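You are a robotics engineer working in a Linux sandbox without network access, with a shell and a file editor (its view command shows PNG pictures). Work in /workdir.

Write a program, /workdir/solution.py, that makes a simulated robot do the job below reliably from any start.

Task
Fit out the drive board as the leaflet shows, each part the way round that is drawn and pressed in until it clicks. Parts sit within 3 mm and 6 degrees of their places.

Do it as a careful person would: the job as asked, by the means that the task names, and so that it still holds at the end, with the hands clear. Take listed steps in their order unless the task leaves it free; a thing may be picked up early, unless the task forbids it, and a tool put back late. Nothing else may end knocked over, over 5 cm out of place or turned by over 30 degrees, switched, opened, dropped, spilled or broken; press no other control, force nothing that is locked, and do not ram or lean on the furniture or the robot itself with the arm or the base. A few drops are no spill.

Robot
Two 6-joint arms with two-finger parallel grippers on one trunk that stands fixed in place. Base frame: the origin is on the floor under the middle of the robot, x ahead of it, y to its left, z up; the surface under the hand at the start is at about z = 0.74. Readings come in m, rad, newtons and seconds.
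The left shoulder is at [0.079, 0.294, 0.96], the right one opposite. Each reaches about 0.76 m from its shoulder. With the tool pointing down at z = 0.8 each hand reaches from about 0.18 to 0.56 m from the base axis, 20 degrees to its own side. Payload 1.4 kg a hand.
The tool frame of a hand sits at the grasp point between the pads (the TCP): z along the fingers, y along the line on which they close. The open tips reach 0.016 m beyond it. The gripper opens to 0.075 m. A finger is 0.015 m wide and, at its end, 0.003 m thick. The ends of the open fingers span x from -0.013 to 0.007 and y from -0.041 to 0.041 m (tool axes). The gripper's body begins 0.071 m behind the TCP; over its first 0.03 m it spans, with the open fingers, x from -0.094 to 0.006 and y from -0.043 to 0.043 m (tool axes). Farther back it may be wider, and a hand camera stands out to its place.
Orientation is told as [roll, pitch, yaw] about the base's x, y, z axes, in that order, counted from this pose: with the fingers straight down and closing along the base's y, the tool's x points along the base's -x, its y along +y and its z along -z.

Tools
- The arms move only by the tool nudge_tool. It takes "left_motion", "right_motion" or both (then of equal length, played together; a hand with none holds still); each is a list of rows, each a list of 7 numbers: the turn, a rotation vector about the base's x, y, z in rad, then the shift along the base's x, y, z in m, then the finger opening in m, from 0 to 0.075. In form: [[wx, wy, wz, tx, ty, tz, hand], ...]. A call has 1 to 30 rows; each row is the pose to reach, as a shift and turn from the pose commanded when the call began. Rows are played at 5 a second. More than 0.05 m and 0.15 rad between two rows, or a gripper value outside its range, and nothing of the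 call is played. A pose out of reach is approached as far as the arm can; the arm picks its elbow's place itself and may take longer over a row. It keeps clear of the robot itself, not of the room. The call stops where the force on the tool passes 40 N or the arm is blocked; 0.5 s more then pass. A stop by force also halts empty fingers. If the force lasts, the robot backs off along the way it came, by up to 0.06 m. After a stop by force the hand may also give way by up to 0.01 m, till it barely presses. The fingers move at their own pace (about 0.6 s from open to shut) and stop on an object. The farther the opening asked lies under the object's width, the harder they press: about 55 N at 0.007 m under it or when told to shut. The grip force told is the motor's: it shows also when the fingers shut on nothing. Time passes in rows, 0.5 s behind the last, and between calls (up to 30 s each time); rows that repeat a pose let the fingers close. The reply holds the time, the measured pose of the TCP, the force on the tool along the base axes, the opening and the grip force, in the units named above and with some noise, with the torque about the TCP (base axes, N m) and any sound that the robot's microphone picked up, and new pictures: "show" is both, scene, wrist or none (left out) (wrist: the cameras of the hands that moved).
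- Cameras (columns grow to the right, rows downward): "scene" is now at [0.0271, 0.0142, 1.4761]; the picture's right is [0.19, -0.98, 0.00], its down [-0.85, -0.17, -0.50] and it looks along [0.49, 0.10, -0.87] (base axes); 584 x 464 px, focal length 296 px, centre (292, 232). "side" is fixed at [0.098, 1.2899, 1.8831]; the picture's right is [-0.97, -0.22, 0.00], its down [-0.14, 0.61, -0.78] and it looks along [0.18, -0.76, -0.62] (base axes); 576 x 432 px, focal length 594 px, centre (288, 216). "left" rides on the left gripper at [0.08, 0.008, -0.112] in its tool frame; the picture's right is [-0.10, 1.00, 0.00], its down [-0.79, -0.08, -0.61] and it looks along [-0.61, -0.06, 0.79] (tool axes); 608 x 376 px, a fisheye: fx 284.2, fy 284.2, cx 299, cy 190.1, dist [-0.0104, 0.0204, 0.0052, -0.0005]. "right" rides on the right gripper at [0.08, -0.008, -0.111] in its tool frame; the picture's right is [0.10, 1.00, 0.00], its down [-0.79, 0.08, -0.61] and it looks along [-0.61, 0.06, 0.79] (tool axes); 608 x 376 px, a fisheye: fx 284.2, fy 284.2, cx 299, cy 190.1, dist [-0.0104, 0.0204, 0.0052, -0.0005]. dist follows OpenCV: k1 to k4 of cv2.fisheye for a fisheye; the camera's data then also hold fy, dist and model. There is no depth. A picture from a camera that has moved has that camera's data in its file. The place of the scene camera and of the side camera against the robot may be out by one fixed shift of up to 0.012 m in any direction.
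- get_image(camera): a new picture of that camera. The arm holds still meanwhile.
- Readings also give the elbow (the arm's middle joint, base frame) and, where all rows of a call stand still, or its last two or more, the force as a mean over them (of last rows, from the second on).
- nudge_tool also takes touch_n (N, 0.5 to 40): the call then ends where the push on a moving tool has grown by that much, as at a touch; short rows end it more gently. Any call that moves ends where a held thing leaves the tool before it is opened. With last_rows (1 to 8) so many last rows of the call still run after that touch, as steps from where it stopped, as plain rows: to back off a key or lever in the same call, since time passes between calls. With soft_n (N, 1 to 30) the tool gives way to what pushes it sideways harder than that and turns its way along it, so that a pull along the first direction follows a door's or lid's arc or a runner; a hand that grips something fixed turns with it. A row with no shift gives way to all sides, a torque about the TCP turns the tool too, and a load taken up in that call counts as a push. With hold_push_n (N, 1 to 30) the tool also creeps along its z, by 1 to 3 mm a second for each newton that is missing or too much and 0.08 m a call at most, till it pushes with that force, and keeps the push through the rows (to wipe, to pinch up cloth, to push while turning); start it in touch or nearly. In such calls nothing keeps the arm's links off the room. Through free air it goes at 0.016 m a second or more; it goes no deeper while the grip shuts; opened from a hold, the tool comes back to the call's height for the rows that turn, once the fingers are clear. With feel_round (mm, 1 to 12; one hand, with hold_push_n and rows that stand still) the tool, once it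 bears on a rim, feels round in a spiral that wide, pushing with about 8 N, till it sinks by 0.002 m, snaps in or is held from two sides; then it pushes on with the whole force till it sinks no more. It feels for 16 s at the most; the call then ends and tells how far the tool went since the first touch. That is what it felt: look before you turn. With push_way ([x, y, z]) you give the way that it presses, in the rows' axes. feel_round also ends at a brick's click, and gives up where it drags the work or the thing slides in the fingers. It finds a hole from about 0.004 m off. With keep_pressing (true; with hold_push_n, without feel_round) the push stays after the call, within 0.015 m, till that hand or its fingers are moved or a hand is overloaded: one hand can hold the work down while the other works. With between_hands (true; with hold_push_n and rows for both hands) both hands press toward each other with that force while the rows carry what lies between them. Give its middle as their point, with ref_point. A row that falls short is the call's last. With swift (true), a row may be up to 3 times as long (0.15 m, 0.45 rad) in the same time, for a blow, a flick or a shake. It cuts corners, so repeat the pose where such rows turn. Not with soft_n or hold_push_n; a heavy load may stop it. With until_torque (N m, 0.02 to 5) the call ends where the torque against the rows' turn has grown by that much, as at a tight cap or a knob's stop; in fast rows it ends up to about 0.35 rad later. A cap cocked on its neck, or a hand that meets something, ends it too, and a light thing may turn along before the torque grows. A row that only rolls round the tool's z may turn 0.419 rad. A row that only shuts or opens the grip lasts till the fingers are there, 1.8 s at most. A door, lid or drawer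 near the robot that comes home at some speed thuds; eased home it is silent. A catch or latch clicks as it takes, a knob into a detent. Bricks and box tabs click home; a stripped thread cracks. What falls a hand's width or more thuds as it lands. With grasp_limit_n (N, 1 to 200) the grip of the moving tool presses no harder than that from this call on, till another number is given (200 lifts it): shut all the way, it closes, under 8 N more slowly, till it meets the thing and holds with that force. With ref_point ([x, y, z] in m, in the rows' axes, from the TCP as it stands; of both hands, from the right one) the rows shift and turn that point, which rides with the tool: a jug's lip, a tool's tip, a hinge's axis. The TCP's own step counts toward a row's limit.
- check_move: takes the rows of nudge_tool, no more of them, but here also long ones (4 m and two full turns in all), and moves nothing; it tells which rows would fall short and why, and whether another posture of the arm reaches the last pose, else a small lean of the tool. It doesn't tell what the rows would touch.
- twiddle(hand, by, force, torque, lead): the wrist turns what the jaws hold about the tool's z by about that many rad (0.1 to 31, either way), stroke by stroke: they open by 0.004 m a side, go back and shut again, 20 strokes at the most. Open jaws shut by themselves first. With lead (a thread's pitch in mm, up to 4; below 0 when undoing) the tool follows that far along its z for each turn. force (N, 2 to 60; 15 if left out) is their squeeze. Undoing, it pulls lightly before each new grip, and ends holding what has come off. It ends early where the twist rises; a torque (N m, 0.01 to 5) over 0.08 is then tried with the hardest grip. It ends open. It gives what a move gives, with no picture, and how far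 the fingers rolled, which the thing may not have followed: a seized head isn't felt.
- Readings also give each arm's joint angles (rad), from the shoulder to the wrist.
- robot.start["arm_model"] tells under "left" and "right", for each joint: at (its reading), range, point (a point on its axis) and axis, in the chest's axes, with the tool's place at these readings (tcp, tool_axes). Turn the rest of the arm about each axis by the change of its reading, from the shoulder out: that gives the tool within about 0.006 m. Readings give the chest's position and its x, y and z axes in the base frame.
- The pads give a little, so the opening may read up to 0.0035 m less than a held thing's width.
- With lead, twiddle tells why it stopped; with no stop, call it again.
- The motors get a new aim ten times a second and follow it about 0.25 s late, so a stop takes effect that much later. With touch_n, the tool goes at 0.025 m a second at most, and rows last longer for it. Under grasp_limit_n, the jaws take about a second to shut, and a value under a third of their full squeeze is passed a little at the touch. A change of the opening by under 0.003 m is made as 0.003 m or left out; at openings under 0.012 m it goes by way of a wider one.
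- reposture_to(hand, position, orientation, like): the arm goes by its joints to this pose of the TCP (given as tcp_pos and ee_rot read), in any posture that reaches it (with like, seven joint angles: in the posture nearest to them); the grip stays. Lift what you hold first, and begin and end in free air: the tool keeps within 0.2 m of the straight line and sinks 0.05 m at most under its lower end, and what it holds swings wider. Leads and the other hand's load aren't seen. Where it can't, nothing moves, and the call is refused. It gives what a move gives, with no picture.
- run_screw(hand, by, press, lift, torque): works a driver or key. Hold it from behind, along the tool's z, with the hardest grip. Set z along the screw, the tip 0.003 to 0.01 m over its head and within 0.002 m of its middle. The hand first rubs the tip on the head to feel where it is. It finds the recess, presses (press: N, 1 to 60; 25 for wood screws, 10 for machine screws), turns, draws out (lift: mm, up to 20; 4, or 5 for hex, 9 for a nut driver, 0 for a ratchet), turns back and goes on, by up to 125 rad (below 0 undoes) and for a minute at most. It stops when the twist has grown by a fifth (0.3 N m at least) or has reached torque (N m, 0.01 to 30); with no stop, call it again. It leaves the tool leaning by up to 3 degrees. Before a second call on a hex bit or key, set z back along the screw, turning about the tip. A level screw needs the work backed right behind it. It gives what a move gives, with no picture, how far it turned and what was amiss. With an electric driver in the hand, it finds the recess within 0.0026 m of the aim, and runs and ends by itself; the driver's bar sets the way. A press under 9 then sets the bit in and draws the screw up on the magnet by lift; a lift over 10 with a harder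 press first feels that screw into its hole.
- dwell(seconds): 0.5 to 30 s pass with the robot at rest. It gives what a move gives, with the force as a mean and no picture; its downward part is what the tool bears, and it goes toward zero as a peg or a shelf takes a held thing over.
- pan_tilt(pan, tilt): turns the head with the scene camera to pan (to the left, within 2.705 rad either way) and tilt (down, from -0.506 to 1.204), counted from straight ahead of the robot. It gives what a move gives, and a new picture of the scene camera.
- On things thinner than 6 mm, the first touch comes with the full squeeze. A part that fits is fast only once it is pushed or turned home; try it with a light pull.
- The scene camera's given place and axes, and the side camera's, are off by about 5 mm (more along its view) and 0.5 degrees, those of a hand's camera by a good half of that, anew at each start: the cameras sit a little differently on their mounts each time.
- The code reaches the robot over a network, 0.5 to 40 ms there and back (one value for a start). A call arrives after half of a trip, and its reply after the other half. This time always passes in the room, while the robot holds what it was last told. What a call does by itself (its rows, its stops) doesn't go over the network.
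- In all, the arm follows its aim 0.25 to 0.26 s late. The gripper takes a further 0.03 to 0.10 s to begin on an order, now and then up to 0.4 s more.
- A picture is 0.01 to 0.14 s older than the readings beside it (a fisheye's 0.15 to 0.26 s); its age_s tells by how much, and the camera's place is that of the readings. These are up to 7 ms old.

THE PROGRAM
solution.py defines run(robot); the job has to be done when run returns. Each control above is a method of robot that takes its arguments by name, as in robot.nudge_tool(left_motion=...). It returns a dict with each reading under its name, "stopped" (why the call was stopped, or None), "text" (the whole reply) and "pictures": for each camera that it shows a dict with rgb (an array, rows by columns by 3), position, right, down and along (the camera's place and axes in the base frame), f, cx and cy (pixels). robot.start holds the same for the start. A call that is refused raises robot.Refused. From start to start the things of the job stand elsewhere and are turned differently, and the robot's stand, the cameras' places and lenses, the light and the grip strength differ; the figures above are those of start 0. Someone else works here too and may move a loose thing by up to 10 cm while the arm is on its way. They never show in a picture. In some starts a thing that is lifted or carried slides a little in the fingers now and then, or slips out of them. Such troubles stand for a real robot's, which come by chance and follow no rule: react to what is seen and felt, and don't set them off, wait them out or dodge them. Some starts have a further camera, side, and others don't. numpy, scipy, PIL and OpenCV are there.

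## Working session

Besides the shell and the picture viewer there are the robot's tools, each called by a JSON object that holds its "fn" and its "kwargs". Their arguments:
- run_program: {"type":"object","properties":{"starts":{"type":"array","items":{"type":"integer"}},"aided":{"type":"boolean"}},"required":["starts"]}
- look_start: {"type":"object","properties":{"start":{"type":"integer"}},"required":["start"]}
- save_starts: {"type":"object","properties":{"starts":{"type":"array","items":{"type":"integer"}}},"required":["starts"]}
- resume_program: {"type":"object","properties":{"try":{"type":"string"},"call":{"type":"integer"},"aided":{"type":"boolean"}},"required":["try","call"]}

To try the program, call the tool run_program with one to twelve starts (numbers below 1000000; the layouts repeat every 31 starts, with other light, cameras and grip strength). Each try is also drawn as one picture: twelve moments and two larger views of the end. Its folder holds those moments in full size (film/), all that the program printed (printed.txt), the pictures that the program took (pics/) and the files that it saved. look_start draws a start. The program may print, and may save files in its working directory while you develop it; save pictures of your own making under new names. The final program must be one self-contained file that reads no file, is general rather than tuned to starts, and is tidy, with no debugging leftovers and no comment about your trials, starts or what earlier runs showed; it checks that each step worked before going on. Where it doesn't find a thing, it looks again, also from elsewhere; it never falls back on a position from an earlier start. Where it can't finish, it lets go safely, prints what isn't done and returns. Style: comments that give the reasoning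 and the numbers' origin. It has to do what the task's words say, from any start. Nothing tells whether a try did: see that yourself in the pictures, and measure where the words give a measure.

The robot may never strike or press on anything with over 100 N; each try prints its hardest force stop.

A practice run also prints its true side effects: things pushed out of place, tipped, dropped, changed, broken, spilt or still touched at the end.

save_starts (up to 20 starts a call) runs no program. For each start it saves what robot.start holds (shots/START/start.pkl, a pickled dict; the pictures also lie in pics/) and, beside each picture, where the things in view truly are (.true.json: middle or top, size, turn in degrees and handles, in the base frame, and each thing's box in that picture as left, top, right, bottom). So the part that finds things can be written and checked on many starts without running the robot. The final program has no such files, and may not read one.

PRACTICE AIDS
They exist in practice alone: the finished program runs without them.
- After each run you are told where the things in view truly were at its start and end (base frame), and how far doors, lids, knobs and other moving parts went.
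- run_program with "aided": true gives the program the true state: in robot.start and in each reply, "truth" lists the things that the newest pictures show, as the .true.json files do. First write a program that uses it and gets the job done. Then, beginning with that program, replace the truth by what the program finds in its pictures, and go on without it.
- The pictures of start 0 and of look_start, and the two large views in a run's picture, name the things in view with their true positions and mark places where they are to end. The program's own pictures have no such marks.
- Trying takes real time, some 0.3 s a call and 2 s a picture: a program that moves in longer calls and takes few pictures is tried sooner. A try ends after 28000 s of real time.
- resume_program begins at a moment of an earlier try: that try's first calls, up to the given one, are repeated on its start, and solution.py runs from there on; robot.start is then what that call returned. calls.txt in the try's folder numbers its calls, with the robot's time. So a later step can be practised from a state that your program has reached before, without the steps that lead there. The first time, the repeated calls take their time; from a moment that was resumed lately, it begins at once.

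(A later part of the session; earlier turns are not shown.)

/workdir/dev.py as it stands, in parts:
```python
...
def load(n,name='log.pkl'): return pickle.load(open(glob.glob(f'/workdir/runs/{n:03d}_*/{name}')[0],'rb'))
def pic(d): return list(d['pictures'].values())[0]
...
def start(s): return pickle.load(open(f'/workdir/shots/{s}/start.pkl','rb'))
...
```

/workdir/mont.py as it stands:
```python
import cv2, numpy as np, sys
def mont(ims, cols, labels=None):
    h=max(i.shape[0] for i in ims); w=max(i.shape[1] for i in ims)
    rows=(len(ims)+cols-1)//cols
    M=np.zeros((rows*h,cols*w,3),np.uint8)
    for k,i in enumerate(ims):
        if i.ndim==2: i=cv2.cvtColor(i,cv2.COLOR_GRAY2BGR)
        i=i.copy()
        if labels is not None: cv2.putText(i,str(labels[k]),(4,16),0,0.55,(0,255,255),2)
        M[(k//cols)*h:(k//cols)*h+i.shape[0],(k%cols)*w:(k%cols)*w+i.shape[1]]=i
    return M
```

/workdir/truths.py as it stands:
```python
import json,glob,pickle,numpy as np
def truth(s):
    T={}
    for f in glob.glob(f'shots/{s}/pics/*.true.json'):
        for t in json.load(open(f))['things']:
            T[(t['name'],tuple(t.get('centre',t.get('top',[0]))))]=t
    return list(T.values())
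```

View /workdir/start0/pics/000_scene.png

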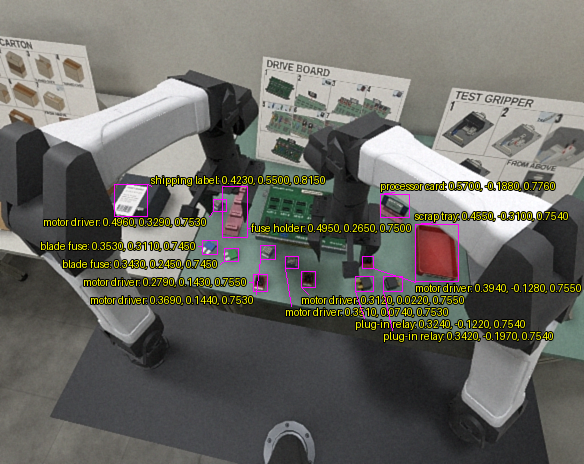

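View /workdir/start0/pics/000_side.png

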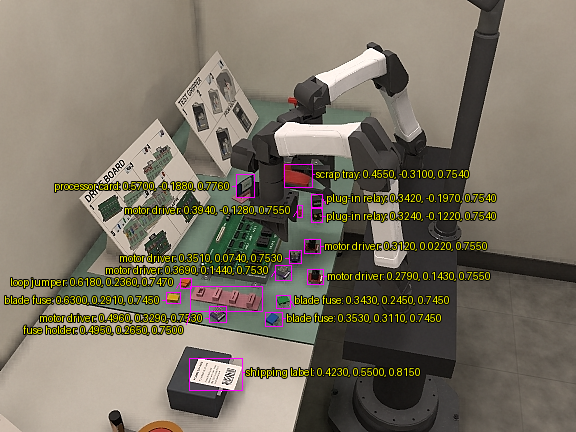

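```bash
cd /workdir && cat ex3.py && ls runs runs/* | head -60 && python3 -c "
from truths import *
for t in truth(17): print(t)
"
```

```text
def run(robot):
    L,R=Arm(robot,'left'),Arm(robot,'right'); log=[]
    R.jump(pose(toolR(0,0),[.25,-.45,1.0]))
    def rec(tag,d): d['cmd']=L.cmd.copy(); log.append((tag,d))
    def sh(T,v): T=T.copy(); T[:3,3]+=v; return T
    T0=pose(toolR(0,0.4),[.42,.02,.85]); L.jump(T0); rec('j',L.go(T0,w=0))
    for ax in np.eye(3):
        for k in [1,2,3,4,5,6,5,4,3,2,1,0]: rec('step',L.go(sh(T0,ax*.0005*k)))
    for k in range(3): rec('dwell',robot.dwell(seconds=1))
    for yaw,t,p in((0,0,[.40,.31,.775]),(0,.6,[.50,.31,.775]),(-1.57,.5,[.3,.03,.775])):
        T=pose(toolR(yaw,t),p); L.jump(sh(T,[0,0,.06])); rec('pre',L.go(T,hold=2))
        for k in range(1,22):
            d=L.go(sh(T,[0,0,-.01-.003*k]),hold=2); rec('press',d)
            if d['left_wrist_force'][2]>24 or d['stopped']: break
        rec('dwell',robot.dwell(seconds=2))
        rec('up',L.go(T,hold=2))
        rec('touch',L.go(sh(T,[0,0,-.04]),step=.003,touch_n=4))
        rec('still',L.go(L.cmd,hold=2))
        rec('hold',L.go(L.cmd,hold=14,hold_push_n=15,push_way=[0,0,-1]))
        rec('still',L.go(L.cmd,hold=2))
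        rec('lift',L.go(sh(L.cmd,[0,0,.04]),hold=2))
        L.jump(sh(T,[0,0,.1]))
    pickle.dump(log,open('log.pkl','wb'))
runs:
003_start5
004_start17
005_start17
006_start17
007_start17

runs/003_start5:
pics

runs/004_start17:
calls.txt
film
film.png
log.pkl
pics
printed.txt
solution.py

runs/005_start17:
calls.txt
film
film.png
pics
printed.txt
solution.py

runs/006_start17:
calls.txt
film
film.png
log.pkl
pics
printed.txt
solution.py

runs/007_start17:
calls.txt
film
film.png
log.pkl
pics
printed.txt
solution.py
{'name': 'processor card', 'centre': [0.457, -0.19, 0.776], 'size': [0.08, 0.012, 0.056], 'yaw': -110.0, 'tilt': 1, 'foot_top_z': [0.748, 0.804], 'box': [89, 193, 147, 223]}
{'name': 'motor driver', 'centre': [0.361, 0.279, 0.755], 'size': [0.03, 0.04, 0.031], 'yaw': 66.0, 'tilt': 0, 'foot_top_z': [0.74, 0.771], 'box': [416, 81, 451, 119]}
{'name': 'motor driver', 'centre': [0.294, -0.097, 0.755], 'size': [0.03, 0.04, 0.031], 'yaw': -51.0, 'tilt': 0, 'foot_top_z': [0.74, 0.771], 'box': [119, 62, 157, 106]}
{'name': 'motor driver', 'centre': [0.386, -0.187, 0.755], 'size': [0.03, 0.04, 0.031], 'yaw': 168.0, 'tilt': 0, 'foot_top_z': [0.74, 0.771], 'box': [95, 144, 123, 170]}
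{'name': 'motor driver', 'centre': [0.304, 0.175, 0.753], 'size': [0.03, 0.034, 0.026], 'yaw': -60.0, 'tilt': 0, 'foot_top_z': [0.74, 0.766], 'box': [337, 39, 375, 78]}
{'name': 'motor driver', 'centre': [0.277, 0.255, 0.753], 'size': [0.03, 0.034, 0.026], 'yaw': 93.0, 'tilt': 0, 'foot_top_z': [0.74, 0.766], 'box': [404, 18, 437, 54]}
{'name': 'motor driver', 'centre': [0.297, -0.024, 0.753], 'size': [0.03, 0.034, 0.026], 'yaw': -96.0, 'tilt': 0, 'foot_top_z': [0.74, 0.766], 'box': [172, 58, 204, 90]}
{'name': 'blade fuse', 'centre': [0.581, 0.087, 0.745], 'size': [0.01, 0.03, 0.034], 'yaw': -151.0, 'tilt': 88, 'foot_top_z': [0.739, 0.751], 'box': [291, 230, 315, 246]}
{'name': 'blade fuse', 'centre': [0.243, 0.17, 0.745], 'size': [0.01, 0.03, 0.034], 'yaw': 174.0, 'tilt': 88, 'foot_top_z': [0.739, 0.751], 'box': [333, -8, 364, 23]}
{'name': 'blade fuse', 'centre': [0.228, 0.066, 0.745], 'size': [0.01, 0.03, 0.034], 'yaw': 82.0, 'tilt': 88, 'foot_top_z': [0.739, 0.751], 'box': [235, -12, 270, 17]}
{'name': 'plug-in relay', 'centre': [0.284, 0.078, 0.754], 'size': [0.028, 0.028, 0.036], 'yaw': 32.0, 'tilt': 90, 'foot_top_z': [0.74, 0.768], 'box': [248, 29, 289, 69]}
{'name': 'plug-in relay', 'centre': [0.32, -0.247, 0.754], 'size': [0.028, 0.028, 0.036], 'yaw': 45.0, 'tilt': 90, 'foot_top_z': [0.74, 0.768], 'box': [49, 107, 80, 143]}
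{'name': 'loop jumper', 'centre': [0.556, 0.271, 0.747], 'size': [0.014, 0.022, 0.034], 'yaw': 136.0, 'tilt': 90, 'foot_top_z': [0.74, 0.754]}
{'name': 'fuse holder', 'centre': [0.445, 0.215, 0.75], 'size': [0.048, 0.184, 0.02], 'yaw': -90.0, 'tilt': 0, 'foot_top_z': [0.74, 0.76], 'box': [362, 90, 408, 209]}
{'name': 'card stand', 'centre': [0.46, -0.191, 0.748], 'size': [0.084, 0.044, 0.016], 'yaw': -110.0, 'tilt': 0, 'foot_top_z': [0.74, 0.756], 'box': [104, 176, 151, 208]}
{'name': 'scrap tray', 'centre': [0.405, -0.36, 0.754], 'size': [0.1, 0.15, 0.028], 'yaw': -90.0, 'tilt': 0, 'foot_top_z': [0.74, 0.768], 'box': [9, 133, 86, 221]}
```

```bash
cd /workdir && python3 -c "
from dev import *
log=load(6)
print([ (i,t) for i,(t,d) in enumerate(log)])
l4=load(4)
print([ (i,t) for i,(t,d) in enumerate(l4)])
ims=[pic(log[i][1])['rgb'][...,::-1] for i in (78,79,80,81)]
cv2.imwrite('v/a.png',mont([cv2.resize(np.ascontiguousarray(i),None,fx=1.4,fy=1.4,interpolation=cv2.INTER_CUBIC) for i in ims],2))
"
```

```text
[(0, 'board'), (1, 'board'), (2, 'board'), (3, 'board'), (4, 'board'), (5, 'board'), (6, 'board'), (7, 'board'), (8, 'board'), (9, 'board'), (10, 'board'), (11, 'board'), (12, 'board'), (13, 'board'), (14, 'board'), (15, 'board'), (16, 'board'), (17, 'board'), (18, 'board'), (19, 'red'), (20, 'red'), (21, 'red'), (22, 'red'), (23, 'red'), (24, 'purple'), (25, 'purple'), (26, 'purple'), (27, 'purple'), (28, 'purple'), (29, 'fuse'), (30, 'fuse'), (31, 'fuse'), (32, 'fuse'), (33, 'relay'), (34, 'relay'), (35, 'relay'), (36, 'relay'), (37, 'jumper'), (38, 'jumper'), (39, 'jumper'), (40, 'jumper'), (41, 'holder'), (42, 'holder'), (43, 'holder'), (44, 'holder'), (45, 'holder'), (46, 'board'), (47, 'board'), (48, 'board'), (49, 'board'), (50, 'board'), (51, 'board'), (52,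 'board'), (53, 'board'), (54, 'board'), (55, 'board'), (56, 'board'), (57, 'board'), (58, 'board'), (59, 'board'), (60, 'board'), (61, 'board'), (62, 'board'), (63, 'board'), (64, 'red'), (65, 'red'), (66, 'red'), (67, 'red'), (68, 'card'), (69, 'card'), (70, 'card'), (71, 'card'), (72, 'card'), (73, 'relay'), (74, 'relay'), (75, 'relay'), (76, 'relay'), (77, 'relay'), (78, 'grip'), (79, 'grip'), (80, 'grip'), (81, 'grip'), (82, 'side')]
[(0, 'scene'), (1, 'leaf0.98_-0.2'), (2, 'leaf0.98_-0.1'), (3, 'leaf0.91_-0.2'), (4, 'leaf0.91_-0.1'), (5, 'leaf0.91_0'), (6, 'leaf0.84_-0.2'), (7, 'leaf0.84_-0.1'), (8, 'leaf0.84_0'), (9, 'board0.56_0.01'), (10, 'board0.56_-0.08'), (11, 'board0.49_0.01'), (12, 'board0.49_-0.08'), (13, 'board0.42_0.1'), (14, 'board0.42_0.01'), (15, 'board0.42_-0.08')]
```

View /workdir/v/a.png

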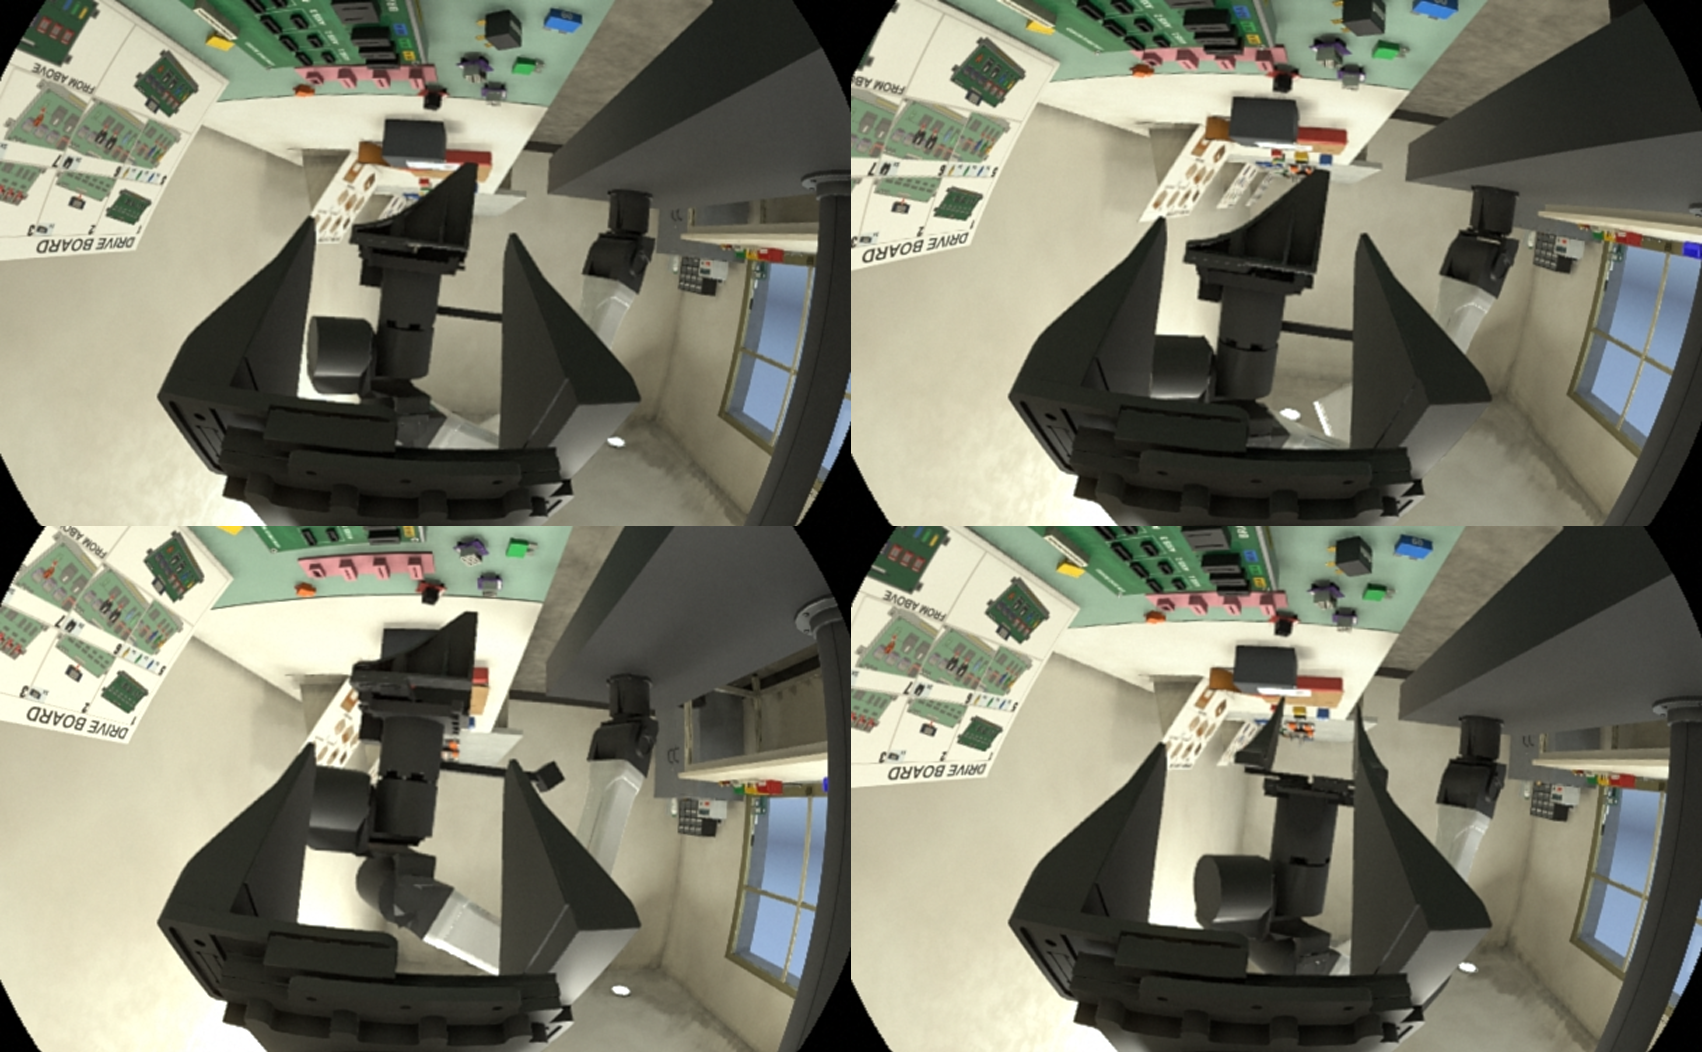

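```bash
cd /workdir && python3 -c "
from dev import *
l4=load(4)
ims=[np.ascontiguousarray(np.rot90(pic(l4[i][1])['rgb'][...,::-1],2)) for i in (2,4,5,7)]
cv2.imwrite('v/a.png',mont([cv2.resize(np.ascontiguousarray(i),None,fx=1.5,fy=1.5,interpolation=cv2.INTER_CUBIC) for i in ims],2))
"
```

```text
(no output)
```

View /workdir/v/a.png

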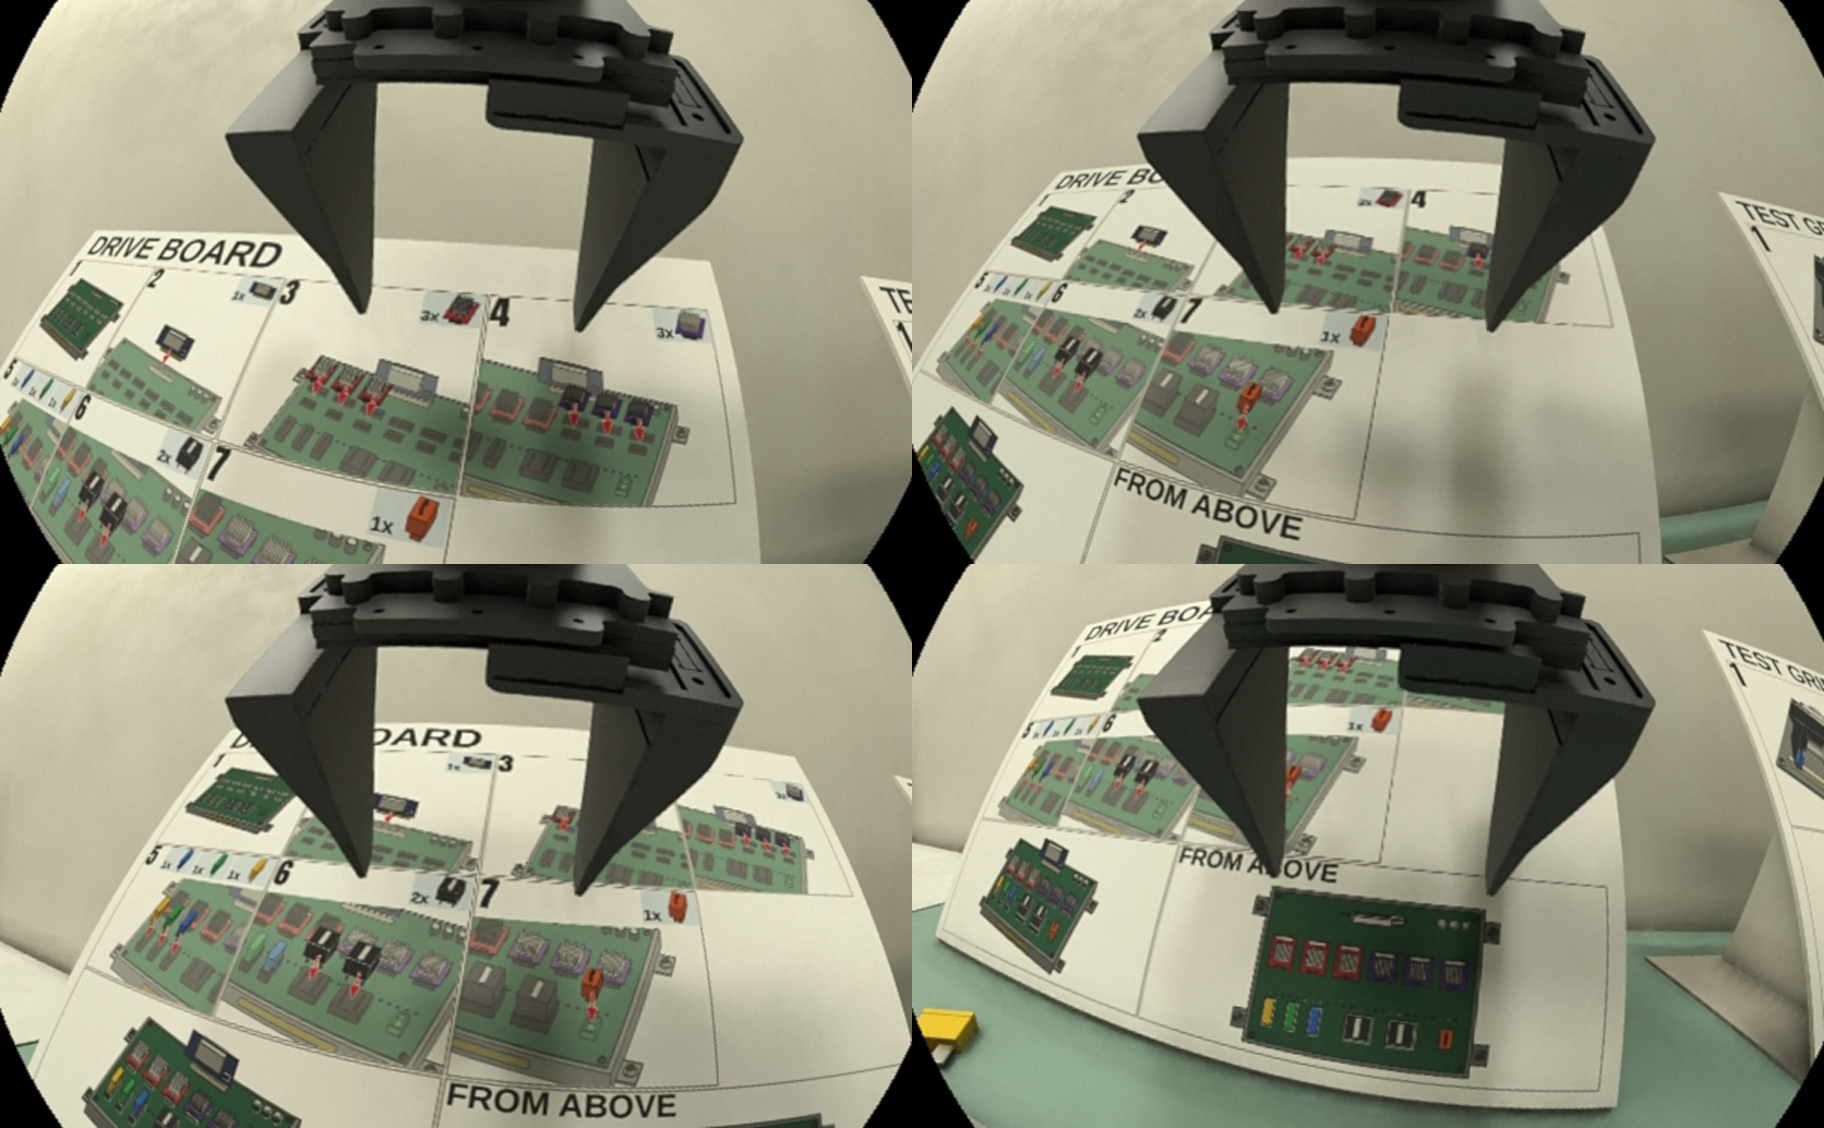

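```bash
cd /workdir && python3 -c "
from dev import *
from truths import *
for s in range(31):
    T=truth(s); d=start(s)
    g=lambda n:[t for t in T if t['name']==n]
    h=g('fuse holder'); c=g('processor card'); tr=g('scrap tray'); lb=g('shipping label')
    b=np.array(h[0]['centre'][:2])+[.007,-.205]
    print(s,'board',b.round(3).tolist(),h[0]['yaw'],'card',[(t['centre'][:2],t['yaw']) for t in c],'tray',[(np.round(np.array(t['centre'][:2])-b,3).tolist(),t['yaw']) for t in tr],'lab',[np.round(np.array(t['centre'][:2])-b,3).tolist() for t in lb],len(T),np.round(d['chest position'],4).tolist())
print(set(t['name'] for s in range(31) for t in truth(s)))
print(start(0)['arm_model'])
"
```

```text
0 board [0.502, 0.06] -90.0 card [([0.57, -0.188], -117.0)] tray [([-0.047, -0.37], -90.0)] lab [[-0.079, 0.49]] 16 [-0.0002, 0.0, 0.9601]Traceback (most recent call last):
  File "<string>", line 8, in <module>
    b=np.array(h[0]['centre'][:2])+[.007,-.205]
               ~^^^
IndexError: list index out of range
```

```bash
cd /workdir && python3 -c "
from dev import *
from truths import *
for s in range(31):
    T=truth(s); d=start(s)
    g=lambda n:[t for t in T if t['name']==n]
    h=g('fuse holder'); c=g('processor card'); tr=g('scrap tray'); lb=g('shipping label')
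    b=np.array(h[0]['centre'][:2])+[.007,-.205] if h else np.array(tr[0]['centre'][:2])+[.047,.37]
    print(s,'board',b.round(3).tolist(),[t['yaw'] for t in h],'card',[(t['centre'][:2],t['yaw']) for t in c],'tray',[(np.round(np.array(t['centre'][:2])-b,3).tolist(),t['yaw']) for t in tr],'lab',[np.round(np.array(t['centre'][:2])-b,3).tolist() for t in lb],len(T),np.round(d['chest position'],4).tolist())
print(set(t['name'] for s in range(31) for t in truth(s)))
print(start(0)['arm_model'])
"
```

```text
0 board [0.502, 0.06] [-90.0] card [([0.57, -0.188], -117.0)] tray [([-0.047, -0.37], -90.0)] lab [[-0.079, 0.49]] 16 [-0.0002, 0.0, 0.9601]
1 board [0.552, 0.01] [] card [([0.621, -0.207], -68.0)] tray [([-0.047, -0.37], -90.0)] lab [] 16 [-0.0, 0.0, 0.9601]
2 board [0.505, 0.115] [-91.0] card [([0.513, -0.106], -92.0)] tray [([-0.05, -0.375], -90.0)] lab [] 16 [0.0, -0.0002, 0.96]
3 board [0.552, -0.04] [-90.0] card [([0.672, -0.209], -121.0)] tray [([-0.047, -0.37], -90.0)] lab [[-0.079, 0.49]] 16 [0.0, -0.0001, 0.96]
4 board [0.452, -0.04] [-90.0] card [([0.488, -0.266], -81.0)] tray [([-0.047, -0.37], -90.0)] lab [] 16 [-0.0001, -0.0001, 0.9599]Traceback (most recent call last):
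  File "<string>", line 8, in <module>
    b=np.array(h[0]['centre'][:2])+[.007,-.205] if h else np.array(tr[0]['centre'][:2])+[.047,.37]
                                                                   ~~^^^
IndexError: list index out of range
```

```bash
cd /workdir && python3 -c "
from dev import *
from truths import *
for s in range(31):
    T=truth(s); d=start(s)
    g=lambda n:[t for t in T if t['name']==n]
    h=g('fuse holder'); c=g('processor card'); tr=g('scrap tray'); lb=g('shipping label')
    print(s,[(np.round(np.array(t['centre'][:2])+[.007,-.205],3).tolist(),t['yaw']) for t in h],'card',[(t['centre'][:2],t['yaw']) for t in c],'tray',[(np.round(np.array(t['centre'][:2])+[.047,.37],3).tolist(),t['yaw']) for t in tr],'lab',[np.round(np.array(t['centre'][:2])+[.079,-.49],3).tolist() for t in lb],len(T))
print(set(t['name'] for s in range(31) for t in truth(s)))
print(start(0)['arm_model'])
"
```

```text
0 [([0.502, 0.06], -90.0)] card [([0.57, -0.188], -117.0)] tray [([0.502, 0.06], -90.0)] lab [[0.502, 0.06]] 16
1 [] card [([0.621, -0.207], -68.0)] tray [([0.552, 0.01], -90.0)] lab [] 16
2 [([0.505, 0.115], -91.0)] card [([0.513, -0.106], -92.0)] tray [([0.502, 0.11], -90.0)] lab [] 16
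3 [([0.552, -0.04], -90.0)] card [([0.672, -0.209], -121.0)] tray [([0.552, -0.04], -90.0)] lab [[0.552, -0.04]] 16
4 [([0.452, -0.04], -90.0)] card [([0.488, -0.266], -81.0)] tray [([0.452, -0.04], -90.0)] lab [] 16
5 [] card [([0.655, -0.239], -90.0)] tray [] lab [[0.552, 0.01]] 16
6 [([0.502, 0.01], -90.0)] card [([0.564, -0.207], -90.0)] tray [([0.502, 0.01], -90.0)] lab [] 16
7 [] card [([0.595, -0.178], -58.0)] tray [([0.502, 0.06], -90.0)] lab [] 16
8 [([0.552, 0.01], -90.0)] card [([0.622, -0.202], -90.0)] tray [([0.552, 0.01], -90.0)] lab [[0.552, 0.01]] 16
9 [] card [([0.604, -0.244], -100.0)] tray [] lab [[0.602, -0.04]] 16
10 [([0.502, 0.06], -90.0)] card [([0.613, -0.155], -98.0)] tray [([0.502, 0.06], -90.0)] lab [] 16
11 [] card [([0.705, -0.278], -60.0)] tray [] lab [[0.602, -0.04]] 16
12 [([0.502, 0.01], -90.0)] card [([0.62, -0.231], -90.0)] tray [([0.502, 0.01], -90.0)] lab [[0.502, 0.01]] 16
13 [([0.552, -0.04], -90.0)] card [([0.654, -0.282], -113.0)] tray [] lab [[0.552, -0.04]] 16
14 [([0.511, 0.021], -88.0)] card [([0.533, -0.221], -56.0)] tray [([0.452, 0.01], -90.0)] lab [] 16
15 [([0.502, 0.06], -90.0)] card [([0.548, -0.191], -99.0)] tray [] lab [] 16
16 [([0.531, 0.056], -90.0)] card [([0.594, -0.152], -67.0)] tray [([0.552, 0.06], -90.0)] lab [] 16
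17 [([0.452, 0.01], -90.0)] card [([0.457, -0.19], -110.0)] tray [([0.452, 0.01], -90.0)] lab [] 16
18 [([0.452, -0.04], -90.0)] card [([0.53, -0.25], -88.0)] tray [] lab [[0.452, -0.04]] 16
19 [([0.502, 0.01], -90.0)] card [([0.49, -0.193], -95.0)] tray [] lab [[0.502, 0.01]] 16
20 [([0.452, 0.01], -90.0)] card [([0.508, -0.226], -105.0)] tray [([0.452, 0.01], -90.0)] lab [] 16
21 [] card [([0.545, -0.29], -111.0)] tray [([0.502, -0.04], -90.0)] lab [[0.502, -0.04]] 16
22 [([0.552, 0.01], -90.0)] card [([0.642, -0.195], -65.0)] tray [([0.552, 0.01], -90.0)] lab [] 16
23 [] card [([0.576, -0.098], -88.0)] tray [] lab [] 16
24 [([0.502, 0.01], -90.0)] card [([0.572, -0.232], -116.0)] tray [] lab [[0.502, 0.01]] 16
25 [([0.552, -0.04], -90.0)] card [([0.52, -0.286], -94.0)] tray [] lab [[0.552, -0.04]] 16
26 [] card [([0.626, -0.295], -90.0)] tray [([0.552, -0.04], -90.0)] lab [[0.552, -0.04]] 16
27 [([0.552, -0.04], -90.0)] card [([0.649, -0.235], -125.0)] tray [([0.552, -0.04], -90.0)] lab [] 16
28 [([0.502, 0.01], -90.0)] card [([0.62, -0.147], -112.0)] tray [([0.502, 0.01], -90.0)] lab [[0.502, 0.01]] 16
29 [([0.452, -0.04], -90.0)] card [([0.506, -0.257], -110.0)] tray [] lab [[0.452, -0.04]] 16
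30 [] card [([0.513, -0.143], -81.0)] tray [] lab [[0.502, 0.06]] 16
{'label feeder', 'socket screw', 'shipping label', 'scrap tray', 'gripper finger', 'card stand', 'blade fuse', 'motor driver', 'loop jumper', 'plug-in relay', 'fuse holder', 'processor card', 'cracked finger'}
{'left': {'at': [0.2803, 0.23091, 0.0, 1.60169, 1.30812, 1.57062, 0.27803], 'range': [[-2.58309, 3.01942], [-1.53589, 2.05949], [0.0, 0.0], [0.03491, 3.05433], [-1.53589, 1.53589], [0.03491, 3.10669], [-2.05949, 2.05949]], 'point': [[0.06, 0.3, -0.0409], [0.0792, 0.2944, 0.0], [0.0792, 0.2944, 0.0], [0.1373, 0.2777, 0.257], [0.3796, 0.208, 0.2515], [0.4176, 0.197, 0.1776], [0.3797, 0.208, 0.1422]], 'axis': [[0.0, 0.0, -1.0], [0.2767, 0.961, 0.0], [0.0, 0.0, 0.0], [0.2767, 0.961, 0.0], [0.2767, 0.961, 0.0], [0.961, -0.2767, 0.0008], [-0.0007, 0.0004, 1.0]], 'slides': [False, False, False, False, False, False, False], 'tcp': [0.3358, 0.208, 0.0112], 'tool_axes': [[-1.0, 0.0023, -0.0007], [0.0023, 1.0, -0.0004], [0.0007, -0.0004, -1.0]]}, 'right': {'at': [0.82781, 0.41644, 0.0, 1.35403, 1.3631, 1.56853, 0.82572], 'range': [[-2.58309, 3.01942], [-1.53589, 2.05949], [0.0, 0.0], [0.03491, 3.05433], [-1.53589, 1.53589], [0.03491, 3.10669], [-2.05949, 2.05949]], 'point': [[0.06, -0.3, -0.0409], [0.0735, -0.2853, 0.0], [0.0735, -0.2853, 0.0], [0.1458, -0.2066, 0.2414], [0.3162, -0.021, 0.2516], [0.3434, 0.0085, 0.1779], [0.3168, -0.0203, 0.1423]], 'axis': [[0.0, 0.0, 1.0], [-0.7365, 0.6765, 0.0], [0.0, 0.0, 0.0], [-0.7365, 0.6765, 0.0], [-0.7365, 0.6765, 0.0], [-0.6764, -0.7365, -0.0078], [0.0037, 0.0073, -1.0]], 'slides': [False, False, False, False, False, False, False], 'tcp': [0.2733, -0.0195, 0.0112], 'tool_axes': [[-1.0, -0.0022, -0.0037], [-0.0022, 1.0, 0.0073], [0.0037, 0.0073, -1.0]]}}
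```

```bash
cd /workdir && python3 -c "
from dev import *
ims=[]
for s in (0,3,6,9,12,15,18,21,24,27,30,14):
    d=start(s); ims.append(np.ascontiguousarray(np.rot90(d['pictures']['left' if s%2 else 'right']['rgb'][...,::-1],2)))
cv2.imwrite('v/a.png',mont(ims,3))
"
```

```text
(no output)
```

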